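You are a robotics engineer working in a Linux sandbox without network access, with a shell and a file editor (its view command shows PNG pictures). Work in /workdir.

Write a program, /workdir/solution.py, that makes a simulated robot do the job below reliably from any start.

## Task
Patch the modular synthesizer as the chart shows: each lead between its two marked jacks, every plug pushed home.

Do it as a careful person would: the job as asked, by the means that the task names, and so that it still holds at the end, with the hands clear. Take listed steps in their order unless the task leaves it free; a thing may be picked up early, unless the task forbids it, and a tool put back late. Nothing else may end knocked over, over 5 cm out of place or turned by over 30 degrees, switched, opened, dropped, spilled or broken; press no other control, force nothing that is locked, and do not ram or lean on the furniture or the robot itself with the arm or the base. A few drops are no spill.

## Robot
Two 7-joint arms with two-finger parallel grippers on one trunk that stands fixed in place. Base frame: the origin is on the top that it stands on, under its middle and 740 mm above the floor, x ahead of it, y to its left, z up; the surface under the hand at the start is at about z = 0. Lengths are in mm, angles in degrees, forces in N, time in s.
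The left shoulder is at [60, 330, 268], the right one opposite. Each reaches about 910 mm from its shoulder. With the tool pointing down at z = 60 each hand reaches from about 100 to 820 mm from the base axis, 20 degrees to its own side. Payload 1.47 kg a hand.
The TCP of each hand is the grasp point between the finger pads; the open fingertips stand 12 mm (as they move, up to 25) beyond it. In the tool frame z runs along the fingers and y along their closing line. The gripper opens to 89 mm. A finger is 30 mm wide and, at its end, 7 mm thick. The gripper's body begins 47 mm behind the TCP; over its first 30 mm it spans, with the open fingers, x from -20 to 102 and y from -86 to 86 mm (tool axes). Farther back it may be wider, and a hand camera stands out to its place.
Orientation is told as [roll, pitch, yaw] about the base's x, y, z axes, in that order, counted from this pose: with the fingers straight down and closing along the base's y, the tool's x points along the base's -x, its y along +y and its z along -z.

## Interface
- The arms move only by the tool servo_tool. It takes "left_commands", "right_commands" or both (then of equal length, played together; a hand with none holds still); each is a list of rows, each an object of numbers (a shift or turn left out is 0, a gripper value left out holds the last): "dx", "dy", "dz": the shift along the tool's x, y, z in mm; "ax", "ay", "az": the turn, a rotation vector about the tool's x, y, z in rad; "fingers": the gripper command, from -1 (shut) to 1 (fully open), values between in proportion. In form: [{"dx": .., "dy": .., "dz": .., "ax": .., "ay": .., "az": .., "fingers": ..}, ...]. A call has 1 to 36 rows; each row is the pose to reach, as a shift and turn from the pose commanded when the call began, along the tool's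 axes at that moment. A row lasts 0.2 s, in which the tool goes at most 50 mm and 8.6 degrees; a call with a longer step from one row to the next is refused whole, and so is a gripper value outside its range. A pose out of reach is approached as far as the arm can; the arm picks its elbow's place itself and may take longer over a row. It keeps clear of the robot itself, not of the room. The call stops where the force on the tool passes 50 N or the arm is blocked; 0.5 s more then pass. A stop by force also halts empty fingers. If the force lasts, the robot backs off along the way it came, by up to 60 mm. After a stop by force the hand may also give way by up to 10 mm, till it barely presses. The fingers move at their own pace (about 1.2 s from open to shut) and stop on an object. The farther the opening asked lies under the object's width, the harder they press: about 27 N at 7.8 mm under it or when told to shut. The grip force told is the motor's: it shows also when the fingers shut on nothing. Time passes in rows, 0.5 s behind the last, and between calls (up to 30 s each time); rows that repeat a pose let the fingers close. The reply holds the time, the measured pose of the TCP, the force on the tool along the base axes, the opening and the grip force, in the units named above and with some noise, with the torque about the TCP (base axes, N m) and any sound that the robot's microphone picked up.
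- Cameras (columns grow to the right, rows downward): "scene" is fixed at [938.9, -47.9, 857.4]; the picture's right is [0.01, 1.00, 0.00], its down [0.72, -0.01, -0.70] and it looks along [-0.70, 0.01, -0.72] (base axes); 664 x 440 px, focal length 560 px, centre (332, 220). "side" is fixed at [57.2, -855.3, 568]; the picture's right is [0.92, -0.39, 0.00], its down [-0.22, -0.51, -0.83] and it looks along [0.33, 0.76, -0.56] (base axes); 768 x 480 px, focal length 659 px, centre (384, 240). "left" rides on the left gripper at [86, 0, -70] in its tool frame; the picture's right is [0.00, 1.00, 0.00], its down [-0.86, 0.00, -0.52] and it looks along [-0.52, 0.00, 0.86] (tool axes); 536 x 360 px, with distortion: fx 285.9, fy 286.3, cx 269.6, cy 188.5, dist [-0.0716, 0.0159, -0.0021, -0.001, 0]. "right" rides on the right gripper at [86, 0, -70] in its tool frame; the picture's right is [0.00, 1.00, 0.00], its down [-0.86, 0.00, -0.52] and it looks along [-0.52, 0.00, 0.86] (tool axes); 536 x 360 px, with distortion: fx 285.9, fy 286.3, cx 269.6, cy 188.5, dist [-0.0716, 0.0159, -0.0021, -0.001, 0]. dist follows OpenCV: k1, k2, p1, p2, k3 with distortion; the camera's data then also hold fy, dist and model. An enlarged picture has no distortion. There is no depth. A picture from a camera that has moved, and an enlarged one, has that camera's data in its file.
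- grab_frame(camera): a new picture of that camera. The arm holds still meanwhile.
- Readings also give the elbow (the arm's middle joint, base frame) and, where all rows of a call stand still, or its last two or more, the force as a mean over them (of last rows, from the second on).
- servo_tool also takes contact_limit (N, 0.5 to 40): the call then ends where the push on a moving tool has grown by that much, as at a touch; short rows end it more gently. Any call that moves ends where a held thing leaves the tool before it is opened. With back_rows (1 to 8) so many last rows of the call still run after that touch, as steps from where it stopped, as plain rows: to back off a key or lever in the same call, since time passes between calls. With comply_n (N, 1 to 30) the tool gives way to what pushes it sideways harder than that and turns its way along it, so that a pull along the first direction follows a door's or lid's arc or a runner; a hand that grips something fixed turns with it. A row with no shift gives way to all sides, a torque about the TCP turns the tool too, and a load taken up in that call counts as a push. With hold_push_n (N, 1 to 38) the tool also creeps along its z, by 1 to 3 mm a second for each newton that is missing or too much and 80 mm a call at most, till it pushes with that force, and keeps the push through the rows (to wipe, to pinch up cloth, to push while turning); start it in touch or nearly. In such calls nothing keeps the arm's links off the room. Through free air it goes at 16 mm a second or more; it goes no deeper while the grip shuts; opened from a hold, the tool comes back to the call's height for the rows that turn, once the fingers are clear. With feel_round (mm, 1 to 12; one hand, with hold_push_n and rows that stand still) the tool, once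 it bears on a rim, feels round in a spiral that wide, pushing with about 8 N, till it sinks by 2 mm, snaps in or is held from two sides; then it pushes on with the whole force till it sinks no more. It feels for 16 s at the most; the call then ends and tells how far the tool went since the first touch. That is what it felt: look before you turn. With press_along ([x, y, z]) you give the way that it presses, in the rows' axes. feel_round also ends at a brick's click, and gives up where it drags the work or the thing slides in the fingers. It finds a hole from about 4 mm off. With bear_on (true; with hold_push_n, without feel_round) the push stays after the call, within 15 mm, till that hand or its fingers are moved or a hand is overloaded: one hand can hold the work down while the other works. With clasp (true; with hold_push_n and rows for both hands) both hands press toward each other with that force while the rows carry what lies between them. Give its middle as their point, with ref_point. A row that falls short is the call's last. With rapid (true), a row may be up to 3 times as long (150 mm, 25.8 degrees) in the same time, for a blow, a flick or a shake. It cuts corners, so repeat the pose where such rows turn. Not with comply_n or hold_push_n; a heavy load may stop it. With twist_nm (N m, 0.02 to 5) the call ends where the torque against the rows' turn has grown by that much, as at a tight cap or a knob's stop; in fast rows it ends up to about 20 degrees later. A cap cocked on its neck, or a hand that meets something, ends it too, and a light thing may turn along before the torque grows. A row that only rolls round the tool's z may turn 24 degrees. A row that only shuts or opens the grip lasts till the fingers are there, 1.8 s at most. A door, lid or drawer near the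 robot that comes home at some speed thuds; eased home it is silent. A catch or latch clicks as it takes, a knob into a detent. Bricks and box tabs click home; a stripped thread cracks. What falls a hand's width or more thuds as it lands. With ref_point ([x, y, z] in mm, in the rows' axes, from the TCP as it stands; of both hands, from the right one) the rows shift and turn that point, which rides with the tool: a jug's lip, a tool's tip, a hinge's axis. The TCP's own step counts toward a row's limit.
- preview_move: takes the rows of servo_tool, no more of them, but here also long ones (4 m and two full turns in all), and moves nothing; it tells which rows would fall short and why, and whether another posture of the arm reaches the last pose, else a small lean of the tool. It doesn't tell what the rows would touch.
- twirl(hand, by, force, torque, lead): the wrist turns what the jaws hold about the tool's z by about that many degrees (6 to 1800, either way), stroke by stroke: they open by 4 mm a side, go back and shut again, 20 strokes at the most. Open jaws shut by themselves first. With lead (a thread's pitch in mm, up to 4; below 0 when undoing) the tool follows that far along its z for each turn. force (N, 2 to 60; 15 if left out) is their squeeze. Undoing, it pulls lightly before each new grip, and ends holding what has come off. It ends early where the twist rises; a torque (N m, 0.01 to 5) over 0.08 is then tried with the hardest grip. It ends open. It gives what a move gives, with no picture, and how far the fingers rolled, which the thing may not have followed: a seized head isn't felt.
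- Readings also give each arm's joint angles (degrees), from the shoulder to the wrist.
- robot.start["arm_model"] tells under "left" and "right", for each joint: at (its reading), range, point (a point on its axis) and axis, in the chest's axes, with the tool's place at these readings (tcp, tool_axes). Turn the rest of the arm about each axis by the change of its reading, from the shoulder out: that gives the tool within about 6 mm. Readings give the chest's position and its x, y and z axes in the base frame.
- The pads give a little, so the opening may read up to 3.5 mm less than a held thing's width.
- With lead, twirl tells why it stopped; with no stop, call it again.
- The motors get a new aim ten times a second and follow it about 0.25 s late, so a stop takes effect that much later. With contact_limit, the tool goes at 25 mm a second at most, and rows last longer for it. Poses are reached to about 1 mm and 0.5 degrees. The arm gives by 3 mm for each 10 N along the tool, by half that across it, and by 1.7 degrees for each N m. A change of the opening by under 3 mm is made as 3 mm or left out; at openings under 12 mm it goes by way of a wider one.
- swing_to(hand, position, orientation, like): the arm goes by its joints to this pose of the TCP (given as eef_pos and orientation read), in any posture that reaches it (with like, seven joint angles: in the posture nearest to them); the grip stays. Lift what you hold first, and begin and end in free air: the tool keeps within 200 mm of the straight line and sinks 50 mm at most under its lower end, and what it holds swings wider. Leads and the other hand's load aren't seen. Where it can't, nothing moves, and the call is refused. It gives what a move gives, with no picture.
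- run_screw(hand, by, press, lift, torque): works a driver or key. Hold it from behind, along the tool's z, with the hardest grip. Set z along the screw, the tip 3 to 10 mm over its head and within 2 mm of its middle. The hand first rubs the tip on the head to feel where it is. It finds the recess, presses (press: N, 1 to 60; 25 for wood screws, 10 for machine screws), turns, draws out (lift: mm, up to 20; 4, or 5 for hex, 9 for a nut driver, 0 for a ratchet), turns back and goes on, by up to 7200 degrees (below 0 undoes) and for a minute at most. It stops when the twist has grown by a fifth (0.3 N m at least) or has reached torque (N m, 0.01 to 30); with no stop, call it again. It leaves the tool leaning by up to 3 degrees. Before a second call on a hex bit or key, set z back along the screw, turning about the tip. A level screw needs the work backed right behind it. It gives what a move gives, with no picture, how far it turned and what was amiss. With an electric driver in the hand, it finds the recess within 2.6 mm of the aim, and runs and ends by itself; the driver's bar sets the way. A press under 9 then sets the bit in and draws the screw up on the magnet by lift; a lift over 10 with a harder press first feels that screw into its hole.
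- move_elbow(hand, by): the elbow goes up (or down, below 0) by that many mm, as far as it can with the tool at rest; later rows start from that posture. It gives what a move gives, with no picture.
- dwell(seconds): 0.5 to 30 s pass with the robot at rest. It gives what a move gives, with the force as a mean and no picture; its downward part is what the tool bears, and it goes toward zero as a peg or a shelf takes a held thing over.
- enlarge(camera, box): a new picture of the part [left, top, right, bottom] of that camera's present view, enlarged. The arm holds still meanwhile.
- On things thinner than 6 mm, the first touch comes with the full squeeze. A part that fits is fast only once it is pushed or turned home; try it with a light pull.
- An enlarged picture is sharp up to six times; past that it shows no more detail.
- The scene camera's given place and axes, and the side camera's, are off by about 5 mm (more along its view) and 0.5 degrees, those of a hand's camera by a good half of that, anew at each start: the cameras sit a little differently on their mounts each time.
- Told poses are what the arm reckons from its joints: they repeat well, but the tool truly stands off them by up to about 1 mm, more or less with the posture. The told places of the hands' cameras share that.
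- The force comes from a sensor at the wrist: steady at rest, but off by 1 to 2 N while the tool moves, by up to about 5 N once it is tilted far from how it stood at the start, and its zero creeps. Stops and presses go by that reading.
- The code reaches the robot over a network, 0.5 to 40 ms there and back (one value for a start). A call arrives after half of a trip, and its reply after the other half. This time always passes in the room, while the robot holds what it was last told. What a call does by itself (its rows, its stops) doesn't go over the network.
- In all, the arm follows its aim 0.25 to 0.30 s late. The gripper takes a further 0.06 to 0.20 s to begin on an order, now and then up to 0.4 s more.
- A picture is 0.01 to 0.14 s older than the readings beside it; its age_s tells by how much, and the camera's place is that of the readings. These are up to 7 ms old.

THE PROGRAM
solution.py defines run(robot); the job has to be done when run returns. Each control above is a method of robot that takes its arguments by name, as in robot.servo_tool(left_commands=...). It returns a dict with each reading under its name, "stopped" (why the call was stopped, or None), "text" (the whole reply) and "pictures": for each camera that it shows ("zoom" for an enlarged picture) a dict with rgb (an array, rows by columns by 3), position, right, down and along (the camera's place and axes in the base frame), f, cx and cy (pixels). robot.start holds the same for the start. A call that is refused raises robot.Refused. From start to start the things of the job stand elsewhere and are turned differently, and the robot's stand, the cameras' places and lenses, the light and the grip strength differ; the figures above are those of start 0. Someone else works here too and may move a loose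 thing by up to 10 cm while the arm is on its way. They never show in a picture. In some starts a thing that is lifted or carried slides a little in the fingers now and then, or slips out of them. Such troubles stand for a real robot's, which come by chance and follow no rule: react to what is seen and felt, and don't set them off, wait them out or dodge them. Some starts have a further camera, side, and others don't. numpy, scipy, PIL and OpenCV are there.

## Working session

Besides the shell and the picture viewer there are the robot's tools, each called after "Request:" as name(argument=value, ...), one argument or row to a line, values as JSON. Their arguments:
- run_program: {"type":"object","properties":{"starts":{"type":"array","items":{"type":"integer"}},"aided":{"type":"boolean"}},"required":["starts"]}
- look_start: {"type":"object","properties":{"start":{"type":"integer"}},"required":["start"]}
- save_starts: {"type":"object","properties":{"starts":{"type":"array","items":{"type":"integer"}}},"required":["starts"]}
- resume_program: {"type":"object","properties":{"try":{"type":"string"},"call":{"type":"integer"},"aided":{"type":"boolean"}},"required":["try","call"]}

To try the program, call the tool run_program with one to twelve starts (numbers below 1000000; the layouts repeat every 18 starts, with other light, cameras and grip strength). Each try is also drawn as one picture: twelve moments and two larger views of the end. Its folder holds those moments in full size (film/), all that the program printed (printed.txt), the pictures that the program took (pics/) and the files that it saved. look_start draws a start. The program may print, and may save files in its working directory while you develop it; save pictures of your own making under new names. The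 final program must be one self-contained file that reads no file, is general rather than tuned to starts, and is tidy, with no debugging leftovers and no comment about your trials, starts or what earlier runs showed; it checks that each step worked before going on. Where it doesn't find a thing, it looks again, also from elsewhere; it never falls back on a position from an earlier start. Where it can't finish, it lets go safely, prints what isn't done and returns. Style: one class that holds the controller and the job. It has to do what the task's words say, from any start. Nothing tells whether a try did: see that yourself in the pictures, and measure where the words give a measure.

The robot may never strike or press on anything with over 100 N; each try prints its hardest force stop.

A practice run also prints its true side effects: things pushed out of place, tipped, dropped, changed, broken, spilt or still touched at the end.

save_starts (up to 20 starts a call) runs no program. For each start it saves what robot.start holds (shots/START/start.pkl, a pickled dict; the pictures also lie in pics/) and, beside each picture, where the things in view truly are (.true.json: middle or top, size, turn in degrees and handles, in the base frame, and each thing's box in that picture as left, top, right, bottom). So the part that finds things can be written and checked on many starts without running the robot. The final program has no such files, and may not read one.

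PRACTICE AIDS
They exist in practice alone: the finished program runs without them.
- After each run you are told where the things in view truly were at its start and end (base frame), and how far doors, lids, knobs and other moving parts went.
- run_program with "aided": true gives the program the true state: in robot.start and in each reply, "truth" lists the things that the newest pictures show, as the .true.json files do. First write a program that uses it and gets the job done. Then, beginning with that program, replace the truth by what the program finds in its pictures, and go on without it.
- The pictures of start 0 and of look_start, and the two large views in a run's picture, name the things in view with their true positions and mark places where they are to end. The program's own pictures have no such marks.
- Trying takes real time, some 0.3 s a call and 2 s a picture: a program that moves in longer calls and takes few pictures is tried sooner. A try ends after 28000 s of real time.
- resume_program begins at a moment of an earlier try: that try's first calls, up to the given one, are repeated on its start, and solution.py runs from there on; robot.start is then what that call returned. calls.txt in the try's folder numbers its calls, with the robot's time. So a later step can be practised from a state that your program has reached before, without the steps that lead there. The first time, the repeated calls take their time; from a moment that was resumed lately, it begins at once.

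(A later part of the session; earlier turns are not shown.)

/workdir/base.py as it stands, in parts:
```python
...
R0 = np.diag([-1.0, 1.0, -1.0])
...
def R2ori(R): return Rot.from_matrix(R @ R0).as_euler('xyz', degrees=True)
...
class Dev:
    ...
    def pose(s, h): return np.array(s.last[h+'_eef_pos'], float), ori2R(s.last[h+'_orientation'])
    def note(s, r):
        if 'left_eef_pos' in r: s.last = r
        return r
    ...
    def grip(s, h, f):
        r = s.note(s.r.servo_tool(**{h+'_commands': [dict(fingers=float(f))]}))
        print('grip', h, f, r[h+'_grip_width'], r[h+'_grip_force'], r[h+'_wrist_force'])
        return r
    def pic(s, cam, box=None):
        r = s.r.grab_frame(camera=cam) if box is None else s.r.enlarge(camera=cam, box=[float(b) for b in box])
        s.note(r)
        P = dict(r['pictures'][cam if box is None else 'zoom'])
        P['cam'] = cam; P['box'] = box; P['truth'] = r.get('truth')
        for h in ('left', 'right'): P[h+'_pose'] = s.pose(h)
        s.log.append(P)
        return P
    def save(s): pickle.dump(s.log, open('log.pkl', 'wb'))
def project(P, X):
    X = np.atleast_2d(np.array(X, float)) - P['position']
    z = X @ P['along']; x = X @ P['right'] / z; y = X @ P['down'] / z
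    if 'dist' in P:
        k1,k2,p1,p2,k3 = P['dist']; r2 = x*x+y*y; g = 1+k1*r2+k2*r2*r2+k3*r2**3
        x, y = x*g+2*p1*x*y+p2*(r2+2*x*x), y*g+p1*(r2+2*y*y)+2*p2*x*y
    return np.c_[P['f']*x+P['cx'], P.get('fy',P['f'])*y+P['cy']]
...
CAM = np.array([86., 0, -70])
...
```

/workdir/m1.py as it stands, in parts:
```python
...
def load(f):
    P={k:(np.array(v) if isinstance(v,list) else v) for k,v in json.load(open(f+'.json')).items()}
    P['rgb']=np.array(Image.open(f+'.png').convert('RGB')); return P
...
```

View /workdir/v/a.png

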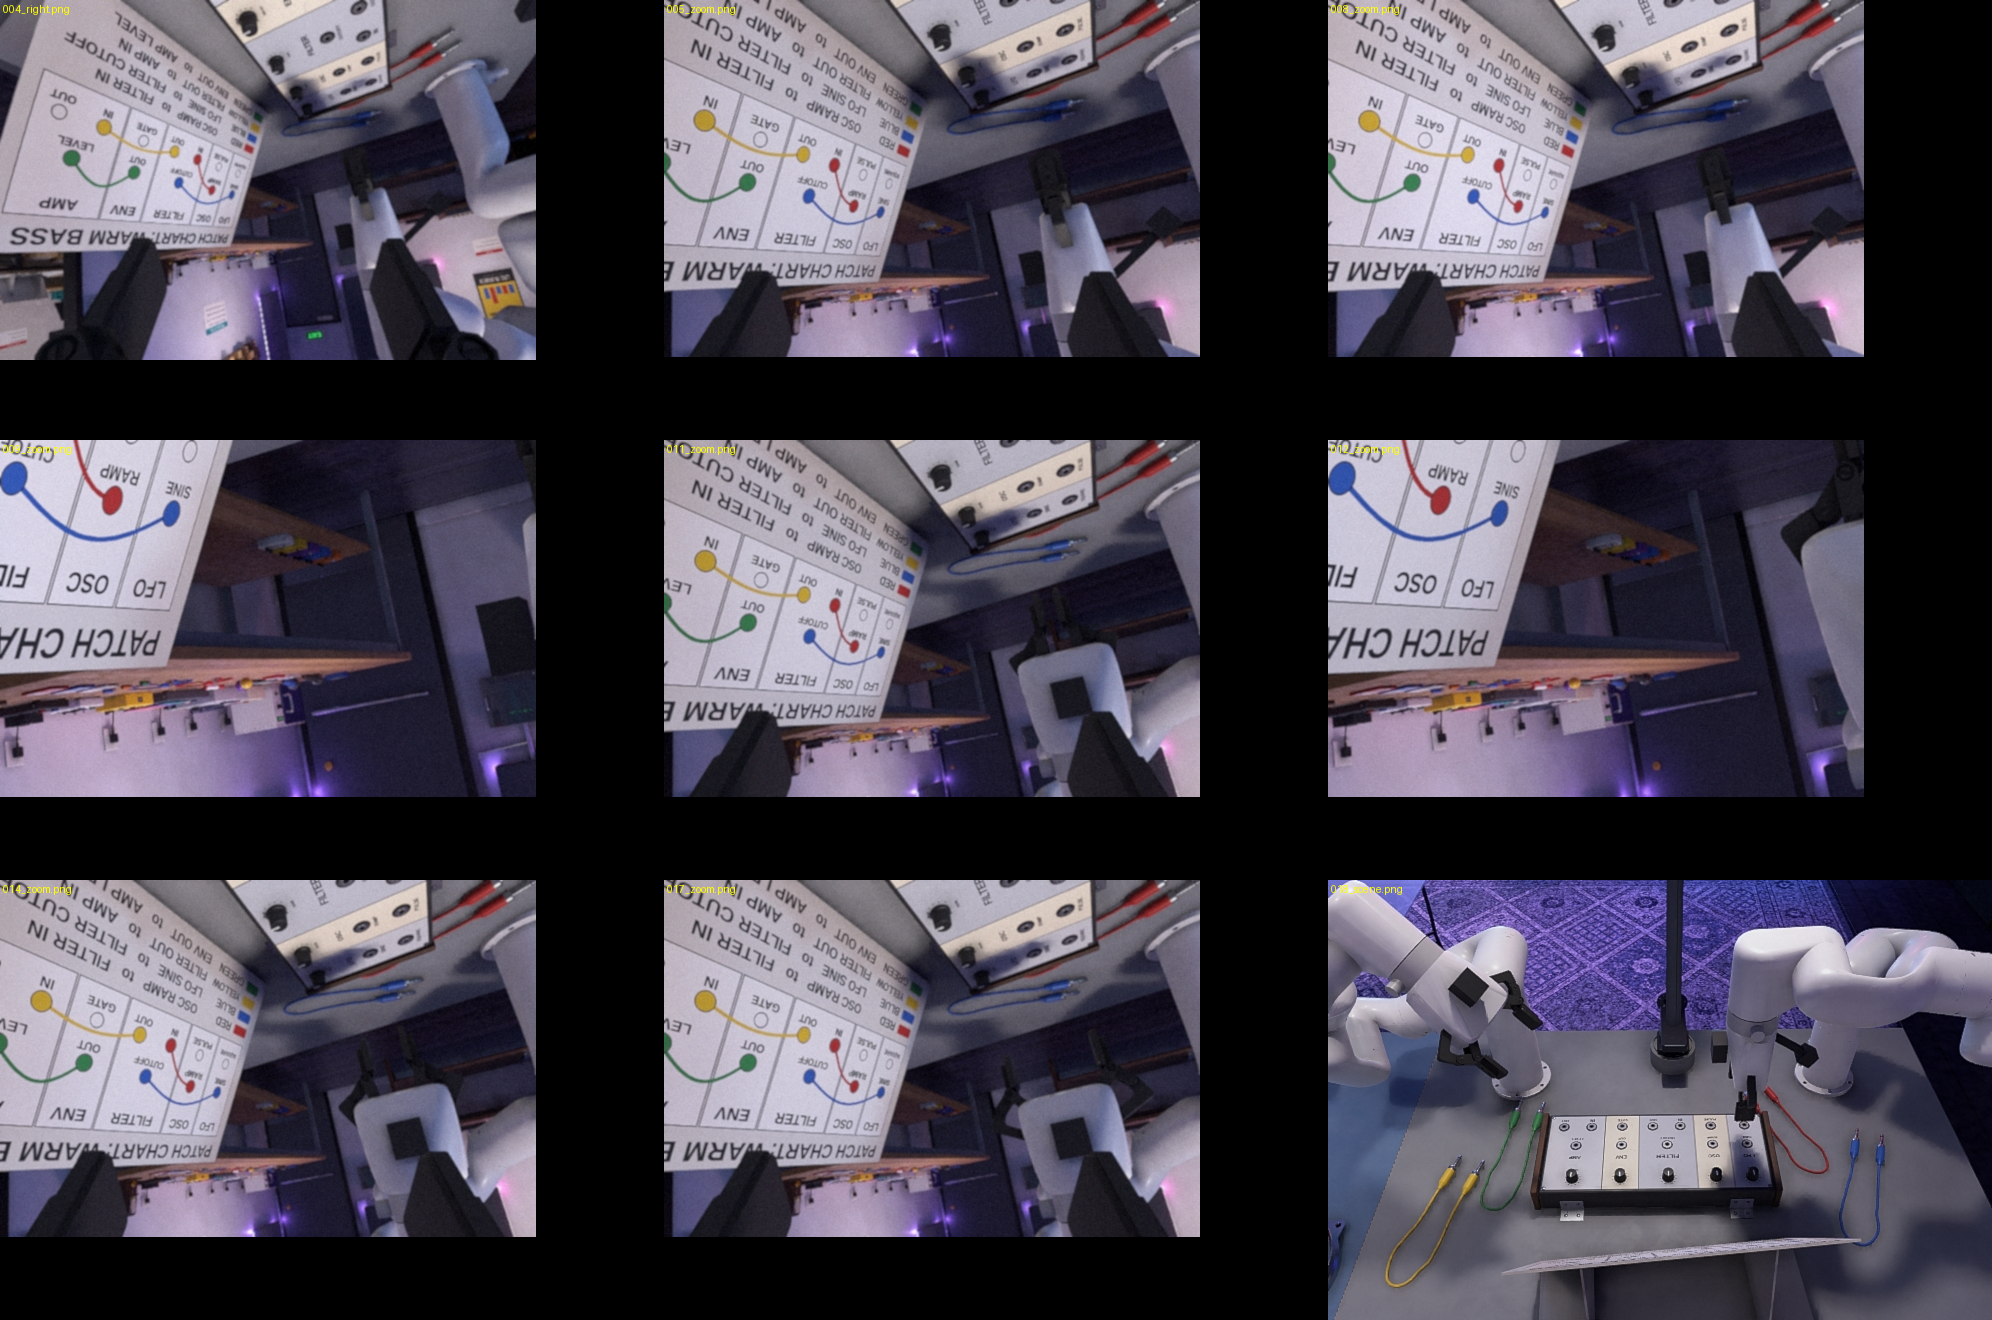

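```bash
cd /workdir; cat > kin.py <<'EOF'
class Kin:
    def __init__(s, start, h):
        m = start['arm_model'][h]
        s.q0 = np.radians(m['at']); s.lim = np.radians(m['range'])
        C = np.array(start['chest position'])
        s.pt = np.array(m['point']) + C; ax = np.array(m['axis']); s.ax = ax/np.linalg.norm(ax,axis=1)[:,None]
        s.tcp = np.array(m['tcp']) + C; s.R = Rot.from_matrix(np.array(m['tool_axes']).T).as_matrix()
        s.K = np.array([np.cross(np.eye(3), a) for a in s.ax]); s.K2 = s.K@s.K
    def fk(s, q):
        q = np.atleast_2d(q); n = len(q); d = q - s.q0
        R = np.tile(np.eye(3), (n,1,1)); t = np.zeros((n,3)); P=[]; A=[]
        for i in range(7):
            P.append(R@s.pt[i]+t); A.append(R@s.ax[i])
            Ri = np.eye(3)+np.sin(d[:,i])[:,None,None]*s.K[i]+(1-np.cos(d[:,i]))[:,None,None]*s.K2[i]
            R = R@Ri; t = P[-1]-R@s.pt[i]
        return R@s.tcp+t, R@s.R, np.stack(P,1), np.stack(A,1)
    def ik(s, p, R, q, iters=40, margin=0.0):
        q = np.array(np.atleast_2d(q), float)
        for _ in range(iters):
            tp, tR, P, A = s.fk(q)
            e = np.c_[(p-tp)/300, Rot.from_matrix(R@tR.transpose(0,2,1)).as_rotvec()]
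            J = np.concatenate([np.cross(A, tp[:,None]-P)/300, A], 2).transpose(0,2,1)
            dq = (J.transpose(0,2,1)@np.linalg.solve(J@J.transpose(0,2,1)+1e-4*np.eye(6), e[...,None]))[...,0]
            dq /= np.maximum(1, np.abs(dq).max(1)/0.4)[:,None]
            q = np.clip(q+dq, s.lim[:,0]+margin, s.lim[:,1]-margin)
        return q, np.linalg.norm(e,axis=1) < 2e-3
def grasp_R(pin, side, theta):
    pin = np.array(pin,float); side = np.array(side,float)
    t = np.radians(theta)
    # side: unit vector normal to the pin, pointing from the plug to the hand
    z = np.cos(t)*pin - abs(np.sin(t))*side
    x = (pin - np.cos(t)*z)/np.sin(t)
    return np.c_[x, np.cross(z,x), z]
EOF
cat > k1.py <<'EOF'
from base import *
exec(open('kin.py').read())
st=pickle.load(open('shots/0/start.pkl','rb'))
K={h:Kin(st,h) for h in('left','right')}
np.set_printoptions(precision=1,suppress=True,linewidth=200)
print(K['left'].fk(np.radians([129.0,-74.8,-60.6,140.0,-57.6,96.1,-175.0]))[0], K['right'].fk(np.radians([92.3,-115.8,-40.8,148.1,-49.3,93.1,-175.3]))[0])
rng=np.random.default_rng(0)
def best(h,p,R):
    k=K[h]; q=k.q0+rng.normal(size=(120,7))*np.radians([40,25,40,20,60,30,0]); q[:,6]=rng.uniform(-3,3,120)
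    q,ok=k.ik(p,R,q,margin=np.radians(8))
    q=q[ok]
    if not len(q): return None
    tp,tR,P,A=k.fk(q)
    ok=(P[:,3,2]>250)&(P[:,5,2]>80)
    q=q[ok];P=P[ok]
    if not len(q): return None
    c=np.linalg.norm((q-np.radians([45,-10,0,120,0,80,0]))[:,:6],axis=1)
    i=c.argmin(); return np.degrees(q[i]),P[i,3],P[i,5],c[i]
for th in (45,60,-75,-90):
    print('theta',th)
    for pos,az in (((104,198),205),((250,351),160),((250,351),210),((340,480),204),((350,230),180)):
        pin=np.array([np.cos(np.radians(az)),np.sin(np.radians(az)),0])
        R=grasp_R(pin,[0,0,1],th); print('  pick',pos,az,best('left',np.array([*pos,20.]),R))
    for pos in ((284,128),(284,-20),(334,278)):
        for az in (90,135,180,225,270):
            side=np.array([np.cos(np.radians(az)),np.sin(np.radians(az)),0])
            R=grasp_R([0,0,-1],side,th); print('  ins',pos,az,best('left',np.array([*pos,85.]),R))
EOF
python3 k1.py | sed 's/array//g; s/np.float64//g' | cut -c1-170
```

```text
[[299.9  99.8 199.2]] [[ 326.7 -242.6  330.1]]
theta 45
  pick (104, 198) 205 (([  80.4,  -75.1, -110. ,  172.5,  -60.6,   72.3,  -97. ]), ([ 60.4, 621.8, 325.7]), ([224.4, 337.3, 201.1]), (2.707864410734936))
  pick (250, 351) 160 (([ 40.1,  14.5, -33.4, 148.1,  -3.4,  63.4, 167. ]), ([167. , 277.4, 540.6]), ([359. , 293.3, 246.9]), (0.9268019374494921))
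  pick (250, 351) 210 (([ 45.3,  25.3, -58.9, 146. ,  29.8,  72.1, 167. ]), ([197.2, 254.9, 521.1]), ([364.3, 397.4, 246.9]), (1.3902046323909776))
  pick (340, 480) 204 (([  2.2,  33.9, -30.4, 117.9,  11.9,  78.5, 166. ]), ([261.5, 348.8, 486. ]), ([459.3, 513. , 246.7]), (1.2130532170886201))
  pick (350, 230) 180 (([  -6.7,   28.9,   19.7,  122.4,    0.9,   74.1, -166.1]), ([245.3, 333.8, 500.7]), ([472.4, 248.3, 246.7]), (1.1848075753876988))
  ins (284, 128) 90 (([ 34.7, -20.1, -13.6, 170.8,  77.3,  37.7,  43.4]), ([ 23.5, 370. , 560.6]), ([231.7, 263.5, 298.5]), (1.808685112757659))
  ins (284, 128) 135 (([ 21.8, -28.1,  33.6, 173. , 157.4,  14.9,  37.7]), ([-43.4, 339.9, 546.9]), ([157.8, 188.5, 302. ]), (3.2091277221756394))
  ins (284, 128) 180 (([ 54.6, -22.2,   4.8, 172.8, -86.3,  35.8, -43.9]), ([ 20.1, 378.1, 558.9]), ([148.2, 180.6, 298.3]), (1.9476642580396075))
  ins (284, 128) 225 (([ 57. ,  -1.4,  11.4, 151.2, -47.1,  61.8, -31.8]), ([ 75.1, 287.2, 562.1]), ([164.6,  65.1, 305.2]), (1.085473630818174))
  ins (284, 128) 270 (([ 53.6,  13.1,   4.9, 130.7, -23.2,  77.9, -17.6]), ([126. , 232.5, 541.4]), ([261.1,   4.6, 310.7]), (0.6264975165382765))
  ins (284, -20) 90 (([ 47.8,  -1.7,   3.2, 152.7, 107.3,  27.8,  40.9]), ([ 87. , 295.4, 562.3]), ([234.2, 113.9, 300.1]), (2.1660194241819966))
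  ins (284, -20) 135 (([ 27.4,  17.2,  47. , 164.4,  39.3, -49. , 163. ]), ([149.7, 240. , 537.1]), ([108.5, 124.1, 208.1]), (2.671014277670522))
  ins (284, -20) 180 (([ 60.2,   4.1,  13.3, 146. , -75.8,  45.3, -42.9]), ([ 84.9, 261.6, 556.6]), ([148.8,  31.6, 298.9]), (1.583474859605638))
  ins (284, -20) 225 (([ 67.7,  20.6,   9. , 121.1, -42.4,  72.7, -32.4]), ([109.8, 186.5, 524. ]), ([163.9, -82.6, 304.9]), (1.0148782760326613))
  ins (284, -20) 270 (([ 63.4,  34.1,   4.2,  97.7, -17.9,  91.3, -15.6]), ([149.3, 142.5, 481.3]), ([ 263.7, -142.8,  311.3]), (0.9939472809029195))
  ins (334, 278) 90 (([ 14.3, -10. , -32.9, 159.4,  46.8,  55.7,  36. ]), ([ 59.7, 359.3, 564.1]), ([289.3, 409.1, 303. ]), (1.3927918243417658))
  ins (334, 278) 135 (([  57.7,  -40. , -102.8,  164.4, -141.6,   -9.9, -131. ]), ([ -2.3, 523.9, 484.9]), ([226.2, 466.9, 224.3]), (3.5655861708999215))
  ins (334, 278) 180 None
  ins (334, 278) 225 (([ 39.2, -20.4,  -1.7, 170.9, -69.5,  49.1, -40.2]), ([ 19.9, 364.4, 560.9]), ([205. , 218.2, 300.6]), (1.6107554021493433))
  ins (334, 278) 270 (([ 40.1,   0.6,  -3.5, 148.2, -37.9,  67.2, -26.8]), ([104.1, 296.7, 560.4]), ([299.8, 151.4, 307.5]), (0.8810549295393448))
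theta 60
  pick (104, 198) 205 (([135.3, -44.7, -98.7, 161. , 145.1, -31.3,  97.4]), ([246.8, 442. , 470.5]), ([240. , 178.2, 238.7]), (4.06428727121368))
  pick (250, 351) 160 (([  87. ,  -23.7,  -90.5,  158.1,  -37.6,   60.5, -167. ]), ([106. , 450.6, 536. ]), ([311.5, 346.7, 270.8]), (2.0194282557985237))
  pick (250, 351) 210 (([  60.3,   -5.4,  -76. ,  160.1,    3.3,   50.3, -167. ]), ([ 96.6, 368. , 560.8]), ([292.9, 395.3, 270.8]), (1.6114154114684904))
  pick (340, 480) 204 (([  8.7,  21.7, -35.7, 132.5,  11.8,  60.6, 167. ]), ([210.6, 337.7, 524.4]), ([401.1, 488.5, 270.8]), (1.1401736440802983))
  pick (350, 230) 180 (([ -15.6,   17.8,   29.5,  136.3,   -1.5,   57.3, -163.9]), ([194.9, 340.7, 532.9]), ([410.2, 251. , 270.3]), (1.363159360962015))
  ins (284, 128) 90 (([ 26.1,  -9.2, -19.6, 169.1,  84. ,  56.8,  23.1]), ([ 69.1, 344.8, 565.1]), ([254.1, 306.8, 268.9]), (1.809006790813664))
  ins (284, 128) 135 None
  ins (284, 128) 180 (([ 59.6, -12.6,  16. , 172.4, -91.6,  53.7, -22.8]), ([ 39.9, 335.1, 564.9]), ([105.2, 157.3, 269.1]), (1.9359752447798348))
  ins (284, 128) 225 (([ 65. ,  10.3,  10.9, 144.8, -51.7,  76. , -21.1]), ([ 94.4, 232.3, 547. ]), ([138.6,  21.2, 269.8]), (1.1353517354639016))
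  ins (284, 128) 270 (([ 58.5,  25.4,   3.4, 120.1, -25.2,  91.6, -14.6]), ([147.5, 180.8, 510.3]), ([265. , -49. , 272.1]), (0.8208288819265684))
  ins (284, -20) 90 (([ 43.2,   1.8,  -2. , 156.6, 118. ,  47.6,  22.1]), ([105.8, 289.1, 559.2]), ([255.3, 158.6, 269.3]), (2.2385769824215225))
  ins (284, -20) 135 (([  54.6,   -2. ,    8.6,  160.2, -155.1,   39.6,  -10.1]), ([ 77.6, 291.2, 562.5]), ([168.6, 114.1, 273.2]), (2.8960287262243365))
  ins (284, -20) 180 (([ 66.1,  10.9,  16.2, 145.1, -84.9,  62.4, -28. ]), ([ 89. , 227.8, 546. ]), ([103.8,  15.6, 266.5]), (1.683034828644412))
  ins (284, -20) 225 (([ 75.3,  30.1,   6.5, 113.4, -46.9,  86.2, -27.2]), ([102.9, 142.5, 495.2]), ([ 132.2, -122.8,  266.9]), (1.2154697139323807))
  ins (284, -20) 270 (([ 69.1,  47.2,  -0.1,  82.2, -19. , 107.9, -17. ]), ([149.4,  95.8, 428.6]), ([ 261.9, -197.4,  271.3]), (1.3986531622470428))
  ins (334, 278) 90 (([  8.7,   5.4, -35.8, 152.8,  56. ,  74.4,  19.6]), ([133.4, 349.6, 555.7]), ([308.5, 456. , 270.4]), (1.4680740357384525))
  ins (334, 278) 135 (([ 51.2, -70.2, -86.8, 169.1, 119.4, -12.2, -24.6]), ([-71.5, 576.8, 369.7]), ([229.5, 427. , 268.2]), (3.327810524049334))
  ins (334, 278) 180 None
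  ins (334, 278) 225 (([ 46.8,  -7.5,   4.3, 167.7, -73.2,  63.4, -22.2]), ([ 66.2, 317.2, 565.3]), ([187.4, 172. , 269.3]), (1.5547304485357747))
  ins (334, 278) 270 (([ 45.9,  12.8,  -3.1, 140.7, -39.9,  79. , -20. ]), ([142.6, 248.6, 542.1]), ([308.1,  99.9, 270.2]), (0.8813123264994045))
theta -75
  pick (104, 198) 205 (([  59.4,    1.3,  -28.8,  167. , -146.6,  -24. , -156.4]), ([108.3, 297.4, 559.8]), ([235.7, 225.9, 240.4]), (3.297809435827828))
  pick (250, 351) 160 (([ 16.4, -15.8, -21.9, 172.1, -19.4,  38.1,  -7. ]), ([ 33.8, 357.8, 563.1]), ([238.5, 345.4, 277.9]), (1.372260708392852))
  pick (250, 351) 210 (([ 12.3, -16.4, -27. , 172.5,  -4.9,  36.7,  21.5]), ([ 28. , 361.1, 562.2]), ([232.3, 373.1, 276.7]), (1.405650782253412))
  pick (340, 480) 204 (([  7.5,   8.7, -34.2, 146.8,   6.2,  41.2,  -8.3]), ([150.2, 347.7, 550.9]), ([336.5, 466.5, 277.9]), (1.2581369179900908))
  pick (350, 230) 180 (([ 30.3,   5.4, -13.3, 149.6,   8.7,  39.9,   9.6]), ([133.5, 300.6, 554.8]), ([341.6, 242.7, 277.8]), (0.9854239436563487))
  ins (284, 128) 90 (([  90.1,  -42.9, -103.6,  167.3,   59.4,   36.9, -159.3]), ([111. , 538.3, 474. ]), ([257.2, 348. , 217.6]), (2.557500931787463))
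  ins (284, 128) 135 None
  ins (284, 128) 180 (([ -3.6, -41.9, 101.2, 170. , -70.7,  35.4, 167. ]), ([-139.8,  265.7,  479.3]), ([ 64.7, 145.1, 220.4]), (2.6536866454674497))
  ins (284, 128) 225 (([ 71.1,  23.1,   9.8, 137.8, -53.6,  89.5, 166.4]), ([104.1, 173. , 517. ]), ([116.3, -14.5, 220.3]), (1.2537246287420039))
  ins (284, 128) 270 (([ 63.7,  37.5,   0.3, 110.1, -26. , 104.2, 166.1]), ([157.1, 132.3, 468.3]), ([265.7, -91.3, 220.2]), (1.100112593308073))
  ins (284, -20) 90 (([  68.2,   14.1,  -35.3,  158.6,  121.3,   76.6, -167. ]), ([129.8, 236.2, 541.7]), ([267. , 199.3, 220.4]), (2.379008094402459))
  ins (284, -20) 135 (([  -7.4,   20. ,   67.7,  167.7, -161.8,   75.9,  160.4]), ([184.1, 297.1, 536.4]), ([146.5, 153.5, 218.1]), (3.3436949371620512))
  ins (284, -20) 180 (([ 74.5,  21.3,  14.9, 142.3, -88.6,  80.3, 162.6]), ([ 88. , 178. , 522.4]), ([ 64.3,   2.8, 218.9]), (1.7822514601530755))
  ins (284, -20) 225 (([ 81.9,  40.5,   3.2, 105.6, -49.8,  98.6, 155.4]), ([ 89.2, 101.5, 456.6]), ([ 105.6, -153.6,  215.6]), (1.4563800400908058))
  ins (284, -20) 270 (([ 73.3,  61.6,  -4.3,  65.4, -20.8, 124.3, 159.1]), ([144.9,  60.2, 361.2]), ([ 256.9, -240.1,  217.5]), (1.8567543889428895))
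  ins (334, 278) 90 (([ -32.7,   18.1,   -0.3,  146.4,   54.6,   83.8, -167. ]), ([178.3, 406.3, 530. ]), ([317. , 497.3, 220.4]), (1.7905692208279096))
  ins (334, 278) 135 (([-60.7,  51.4,   2. , 166.7, -90.9, -68.1, -39.7]), ([189.3, 557.3, 409.6]), ([120.4, 423. ,  92.4]), (3.797134607481743))
  ins (334, 278) 180 None
  ins (334, 278) 225 (([-32.3, -47.6, 106.5, 166.9, -35.3,  39.4, 145.4]), ([-104.5,  166.3,  454.7]), ([146.4, 151.4, 209.3]), (2.6933571734179527))
  ins (334, 278) 270 (([ 51.8,  25.6,  -5. , 133. , -40.2,  89.8, 164.1]), ([170.9, 196.2, 509.6]), ([313.1,  58.5, 219.5]), (0.9901172488145747))
theta -90
  pick (104, 198) 205 None
  pick (250, 351) 160 (([  96.9,  -40.7,  -84.7,  165.2,  111.2,  -44.1, -124.6]), ([134. , 509.6, 493.2]), ([269.1, 277.5, 266.8]), (3.517729063313074))
  pick (250, 351) 210 (([-111.2,  -86.9,   89.9,  167.7,  -90.7,  -87. ,  111.1]), ([214.7,  76.1, 283.8]), ([238.2, 426.1, 266.8]), (4.836863727273032))
  pick (340, 480) 204 (([  7.4,  -0.5, -35.8, 160.1,  -0.8,  20.3,  -3.6]), ([103.5, 355.1, 561.3]), ([272.7, 444.8, 266.8]), (1.5569511429680662))
  pick (350, 230) 180 (([ 31.8,  -2.2, -13.2, 162.2,  -1.4,  19.9,  20. ]), ([100. , 319. , 562.7]), ([278.6, 256. , 266.8]), (1.3304423658251319))
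  ins (284, 128) 90 (([  88.4,  -65.2, -122.2,  163. ,   34.2,   37.3, -153.6]), ([ 96.5, 608.7, 365.3]), ([250.3, 374.8, 153.1]), (2.7442240611729205))
  ins (284, 128) 135 None
  ins (284, 128) 180 (([ -1.2, -65.8, 122.5, 166.3, -40.9,  33.1, 160.6]), ([-218. ,  279.6,  362.4]), ([ 37.2, 153.3, 156.7]), (2.82976851675337))
  ins (284, 128) 225 (([ 97.5,  36.5, -13.4, 131.6, -47.7,  92.6, 165.4]), ([ 43.6, 114.6, 473. ]), ([ 95.9, -33. , 158.5]), (1.5292182290179641))
  ins (284, 128) 270 (([ 67.2,  49.5,  -2.2, 100.9, -27.1, 116.1, 165.5]), ([161.2,  93.7, 418.2]), ([ 265. , -118.8,  158.6]), (1.4008962051340406))
  ins (284, -20) 90 (([  79.4,   40.1,  -46.3,  157.4,  131.9,  115.9, -167. ]), ([136.8, 123.9, 468.6]), ([267. , 226.8, 159.1]), (2.809522798451909))
  ins (284, -20) 135 (([  29.1,   31.3,   33.4,  167.1, -166.4,  107.5,  167. ]), ([211.4, 212.2, 495.5]), ([121.5, 166.6, 159.1]), (3.205661572169296))
  ins (284, -20) 180 (([135. ,  42.5, -40.2, 138.2, -72.6,  66.7, 166.6]), ([-77. , 144.8, 456.7]), ([ 37.2,  -2.4, 158.9]), (2.357703098286383))
  ins (284, -20) 225 (([ 88.3,  51.4,  -1.8,  98. , -51.6, 109.1, 155.6]), ([ 69.3,  68.2, 409.6]), ([  87.2, -172.3,  154.2]), (1.7137595396374146))
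  ins (284, -20) 270 (([ 77.6,  78.4, -12.4,  46.1, -23.1, 140.1, 149.3]), ([134.7,  41.8, 276.4]), ([ 245.2, -266.8,  150.3]), (2.3835033886052504))
  ins (334, 278) 90 (([  72.3,  -67.5, -122.1,  144.3,    9.4,   63.1, -132. ]), ([ 16.3, 611.4, 354.1]), ([277.6, 524.8, 135.8]), (2.4642484241141944))
  ins (334, 278) 135 (([-18.9,  28.8, -26.5, 167. ,  89.6, 102.7, 167. ]), ([224.7, 411. , 502.1]), ([171.5, 464.6, 159.1]), (2.2787150106993437))
  ins (334, 278) 180 None
  ins (334, 278) 225 (([-32.1, -67.1, 123.9, 160.9, -15.8,  44. , 140.4]), ([-155.3,  143.3,  354.9]), ([125.2, 137.7, 143.6]), (2.908971405117411))
  ins (334, 278) 270 (([ 54. ,  38.4,  -4.9, 125.3, -40.7, 100.6, 167. ]), ([194.5, 152.2, 465.2]), ([316.9,  31.2, 159.1]), (1.177369109816591))
```

```bash
cd /workdir; cat >> kin.py <<'EOF'
def look(pos, target, up):
    a = np.array(target,float)-pos; a/=np.linalg.norm(a)
    r = np.cross(a, up); r/=np.linalg.norm(r); dn = np.cross(a, r)
    Ct = np.array([[0,1,0],[-0.856,0,-0.517],[-0.517,0,0.856]]).T
    R = Rot.from_matrix(np.c_[r,dn,a] @ np.linalg.inv(Ct)).as_matrix()
    return np.array(pos,float)-R@CAM, R
def solve(k, p, R, near=None, w=0.3):
    rng=np.random.default_rng(0)
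    q=np.radians([45,-10,0,120,0,80,0])+rng.normal(size=(150,7))*np.radians([40,25,40,20,60,30,0]); q[:,6]=rng.uniform(-3,3,150)
    q,ok=k.ik(np.array(p,float),R,q,margin=np.radians(10)); q=q[ok]
    if not len(q): return None
    tp,tR,P,A=k.fk(q); ok=(P[:,3,2]>300)&(P[:,5,2]>100); q=q[ok]
    if not len(q): return None
    c=np.linalg.norm((q-np.radians([45,-10,0,120,0,80,0]))[:,:6],axis=1)
    if near is not None: c+=w*np.linalg.norm(q-near,axis=1)
    return q[c.argmin()]
def swing(d, K, h, p, R, q=None):
    q0=np.radians(d.last[h+'_joint angles'])
    if q is None: q=solve(K[h],p,R,q0)
    if q is None: print('no ik',p); return False
    t0=d.last['t']; w=time.time()
    try:
        r=d.note(d.r.swing_to(hand=h,position=[float(x) for x in p],orientation=[float(x) for x in R2ori(R)],like=[float(x) for x in np.degrees(q)]))
    except d.r.Refused as e:
        print('refused',e); return False
    pp,Q=d.pose(h)
    print('swing',h,'dq %.0f'%np.degrees(abs(q-q0).max()),'perr',(pp-p).round(1),'aerr %.2f'%np.degrees(Rot.from_matrix(Q.T@R).magnitude()),'qerr',(r[h+'_joint angles']-np.degrees(q)).round(0),'dt %.1f real %.1f'%(r['t']-t0,time.time()-w),r['stopped'])
    return True
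EOF
cat > exp.py <<'EOF'
def run(robot):
    d = Dev(robot); K={h:Kin(robot.start,h) for h in('left','right')}
    S=robot.start['pictures']['scene']
    swing(d,K,'right',[330,-430,330],R0)
    c=np.array([290,-30,52.])
    for h,sg in (('left',1),('right',-1)):
        for pos,up in (([230,0,330],[-1,0,0]),([200,80,300],[-1,0.8,0]),([270,120,300],[-0.2,1,0]),([200,-90,300],[-1,-0.8,0]),([270,-120,300],[-0.2,-1,0]),([330,0,320],[1,0,0]),([230,0,230],[-1,0,0])):
            pos=np.array(pos,float)*[1,sg,1]+[0,-30,0]; up=np.array(up,float)*[1,sg,1]
            p,R=look(pos,c,up)
            if swing(d,K,h,p,R):
                d.grip(h,-1) if d.last[h+'_grip_width']>10 else None
                d.pic(h)
        if h=='left': swing(d,K,h,[330,430,330],R0)
    swing(d,K,'right',[330,-430,330],R0)
    p=np.array([400,0,330.])
    v=p-S['position']; v/=np.linalg.norm(v); z=np.cross(v,S['right']); z/=np.linalg.norm(z); z*=-np.sign(z[2])
    uv=project(S,p-70*z)[0]
    box=[uv[0]-150,max(0,uv[1]-100),uv[0]+150,max(0,uv[1]-100)+200]
    R=np.c_[np.cross(v,z),v,z]
    swing(d,K,'left',p,R)
    d.grip('left',-0.66); d.pic('scene',box)
    R=np.c_[v,np.cross(z,v),z]
    swing(d,K,'left',p,R)
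    d.pic('scene',box); d.grip('left',-0.2); d.pic('scene',box); d.grip('left',1); d.pic('scene',box)
    d.save()
EOF
cat base.py kin.py exp.py > solution.py
```

```text
(no output)
```

Request:
run_program(
  starts=[0],
)

```text
start 0: the program ran to its end; ended at 72 s after 42 calls; force stops 0; side effects: none; picture: runs/004_start0/film.png
truly, at the start (base frame, mm): red patch lead middle [240.0, 235.0, 4.0]; red patch plug middle [104.0, 198.0, 8.0], turned -65.0 degrees; red patch plug middle [124.0, 154.0, 8.0], turned -65.0 degrees; blue patch lead middle [389.0, 327.0, 4.0]; blue patch plug middle [266.0, 396.0, 8.0], turned -110.0 degrees; blue patch plug middle [250.0, 351.0, 8.0], turned -110.0 degrees; yellow patch lead middle [447.0, -439.0, 4.0]; yellow patch plug middle [320.0, -377.0, 8.0], turned -106.0 degrees; yellow patch plug middle [307.0, -423.0, 8.0], turned -106.0 degrees; green patch lead middle [305.0, -319.0, 4.0]; green patch plug middle [170.0, -276.0, 8.0], turned -98.0 degrees; green patch plug middle [163.0, -324.0, 8.0], turned -98.0 degrees; modular rate knob middle [362.0, 128.0, 62.0], turned to 135.0 degrees (shut 0.0, open 270.0); modular pitch knob middle [362.0, 64.0, 62.0], turned to 135.0 degrees (shut 0.0, open 270.0); modular volume knob middle [362.0, -188.0, 62.0], turned to 135.0 degrees (shut 0.0, open 270.0); modular tone knob middle [362.0, -20.0, 62.0], turned to 135.0 degrees (shut 0.0, open 270.0)
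truly, at the end (base frame, mm): red patch lead middle [240.0, 235.0, 4.0]; red patch plug middle [104.0, 198.0, 8.0], turned -65.0 degrees; red patch plug middle [124.0, 154.0, 8.0], turned -65.0 degrees; blue patch lead middle [389.0, 327.0, 4.0]; blue patch plug middle [266.0, 396.0, 8.0], turned -110.0 degrees; blue patch plug middle [250.0, 351.0, 8.0], turned -110.0 degrees; yellow patch lead middle [447.0, -439.0, 4.0]; yellow patch plug middle [320.0, -377.0, 8.0], turned -106.0 degrees; yellow patch plug middle [307.0, -423.0, 8.0], turned -106.0 degrees; green patch lead middle [305.0, -319.0, 4.0]; green patch plug middle [170.0, -276.0, 8.0], turned -98.0 degrees; green patch plug middle [163.0, -324.0, 8.0], turned -98.0 degrees; modular tone knob middle [362.0, -20.0, 62.0], turned to 135.0 degrees (shut 0.0, open 270.0); modular pitch knob middle [362.0, 64.0, 62.0], turned to 135.0 degrees (shut 0.0, open 270.0); modular decay knob middle [362.0, -104.0, 62.0], turned to 135.0 degrees (shut 0.0, open 270.0); patch chart middle [571.0, -15.0, 133.0], turned -85.0 degrees
truly, parts that move: modular rate knob turns from 0 (shut) to 270 (open) degrees: 135 at the start, 135 to 135 on the way, 135 at the end; modular pitch knob turns from 0 (shut) to 270 (open) degrees: 135 at the start, 135 to 135 on the way, 135 at the end; modular volume knob turns from 0 (shut) to 270 (open) degrees: 135 at the start, 135 to 135 on the way, 135 at the end; modular tone knob turns from 0 (shut) to 270 (open) degrees: 135 at the start, 135 to 135 on the way, 135 at the end; modular decay knob turns from 0 (shut) to 270 (open) degrees: 135 at the start, 135 to 135 on the way, 135 at the end
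swing right dq 33 perr [ 0.1 -0.2 -0.3] aerr 0.17 qerr [ 0. -0. -0. -0. -0.  0.  0.] dt 1.6 real 1.2 None
swing left dq 21 perr [ 0.2  1.  -0.2] aerr 0.21 qerr [ 3. -0. -3.  0.  0. -0.  0.] dt 1.9 real 1.3 None
grip left -1 0.0 19.1 [-0.4, 0.0, 0.3]
swing left dq 29 perr [0.1 0.1 0.1] aerr 0.27 qerr [ 3. -0. -3.  0. -1. -0.  0.] dt 1.3 real 1.1 None
swing left dq 320 perr [ 0.1  0.1 -0.7] aerr 0.24 qerr [-0.  0.  0.  0.  0. -0. -0.] dt 7.0 real 5.5 None
swing left dq 239 perr [-0.  -0.1  0.3] aerr 0.19 qerr [ 9.  0. -8. -0. -0.  0.  1.] dt 5.4 real 4.4 None
swing left dq 37 perr [ 0.3 -0.   0. ] aerr 0.38 qerr [ 5. -0. -4.  0. -0. -0.  1.] dt 1.5 real 1.4 None
swing left dq 125 perr [ 0.  -0.4  0. ] aerr 0.31 qerr [-3. -0.  3.  0.  1. -0. -1.] dt 3.2 real 2.9 None
swing left dq 214 perr [ 0.3 -0.1 -0.1] aerr 0.34 qerr [-1.  0.  1. -0. -0.  0.  0.] dt 4.9 real 4.3 None
swing left dq 59 perr [-0.3  0.   0.2] aerr 0.33 qerr [ 0. -0. -0. -0. -0.  0.  0.] dt 2.0 real 2.0 None
swing right dq 47 perr [ 0.1 -0.1 -0.1] aerr 0.18 qerr [ 0. -0. -0.  0. -0. -0. -0.] dt 2.5 real 2.1 None
grip right -1 0.0 21.5 [-0.3, 0.1, -0.3]
swing right dq 26 perr [ 0.1 -0.3 -0. ] aerr 0.15 qerr [-1.  0.  1.  0.  0.  0. -0.] dt 1.2 real 1.1 None
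swing right dq 316 perr [ 0.1 -0.3  0.1] aerr 0.19 qerr [-2. -0.  1.  0.  0.  0. -0.] dt 6.9 real 5.8 None
swing right dq 238 perr [-0.   0.3 -0.1] aerr 0.13 qerr [ 1. -0. -1.  0. -0. -0.  0.] dt 5.4 real 4.5 None
swing right dq 37 perr [ 0.3  0.  -0.2] aerr 0.12 qerr [-2. -0.  2.  0.  0. -0. -0.] dt 1.5 real 1.3 None
swing right dq 123 perr [ 0.  -0.4 -0.2] aerr 0.23 qerr [-2. -0.  2.  0.  1. -0. -1.] dt 3.1 real 2.9 None
swing right dq 211 perr [-0.  -0.1  0.2] aerr 0.26 qerr [ 3. -0. -3.  0. -0. -0.  0.] dt 4.8 real 4.0 None
swing right dq 51 perr [0.2 0.5 0.2] aerr 0.10 qerr [ 0. -0. -0. -0. -0.  0.  0.] dt 2.5 real 2.2 None
swing left dq 153 perr [ 0.1 -0.1 -0.5] aerr 0.05 qerr [ 0.  0. -0.  0. -0.  0.  0.] dt 3.7 real 3.2 None
grip left -0.66 14.8 0.1 [0.6, 0.5, -0.2]
swing left dq 90 perr [ 0.3  0.4 -0.1] aerr 0.31 qerr [ 1.  0. -1. -0. -0.  0. -0.] dt 2.5 real 2.2 None
grip left -0.2 36.0 0.0 [0.5, 0.5, -0.4]
grip left 1 88.8 0.0 [0.5, 0.4, -0.3]
```

```bash
cd /workdir; cat > g1.py <<'EOF'
from base import *
L=pickle.load(open('runs/004_start0/log.pkl','rb'))
print(len(L))
def plane(P,o,u,v,ur,vr,s):
    a=np.arange(ur[0],ur[1],1/s); b=np.arange(vr[0],vr[1],1/s)
    A,B=np.meshgrid(a,b); X=o+A[...,None]*u+B[...,None]*v
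    uv=project(P,X.reshape(-1,3)).reshape(*A.shape,2).astype(np.float32)
    im=cv2.remap(P['rgb'],uv[...,0],uv[...,1],cv2.INTER_CUBIC)
    im=(255*(im/255.)**0.6).astype(np.uint8)
    for t in range(-200,200,20):
        x=int((t-ur[0])*s); y=int((t-vr[0])*s)
        for t2 in range(-200,200,20): cv2.circle(im,(x,int((t2-vr[0])*s)),1,(255,255,0) if t and t2 else (255,0,0),-1)
        cv2.putText(im,str(t),(x-10,10),0,0.33,(0,255,0)); cv2.putText(im,str(t),(0,y+3),0,0.33,(0,255,0))
    return im
ims=[]
for i,P in enumerate(L[-4:]):
    p,R=P['left_pose']
    ims.append(plane(P,p,R[:,0] if i==0 else R[:,1],R[:,2],(-110,130),(-190,50),2.5))
cv2.imwrite('v/a.png',np.vstack([np.hstack(ims[:2]),np.hstack(ims[2:])])[...,::-1])
cv2.imwrite('v/b.png',np.vstack([np.hstack([P['rgb'] for P in L[i:i+3]]) for i in (0,3,7)])[...,::-1])
EOF
python3 g1.py
```

```text
18
```

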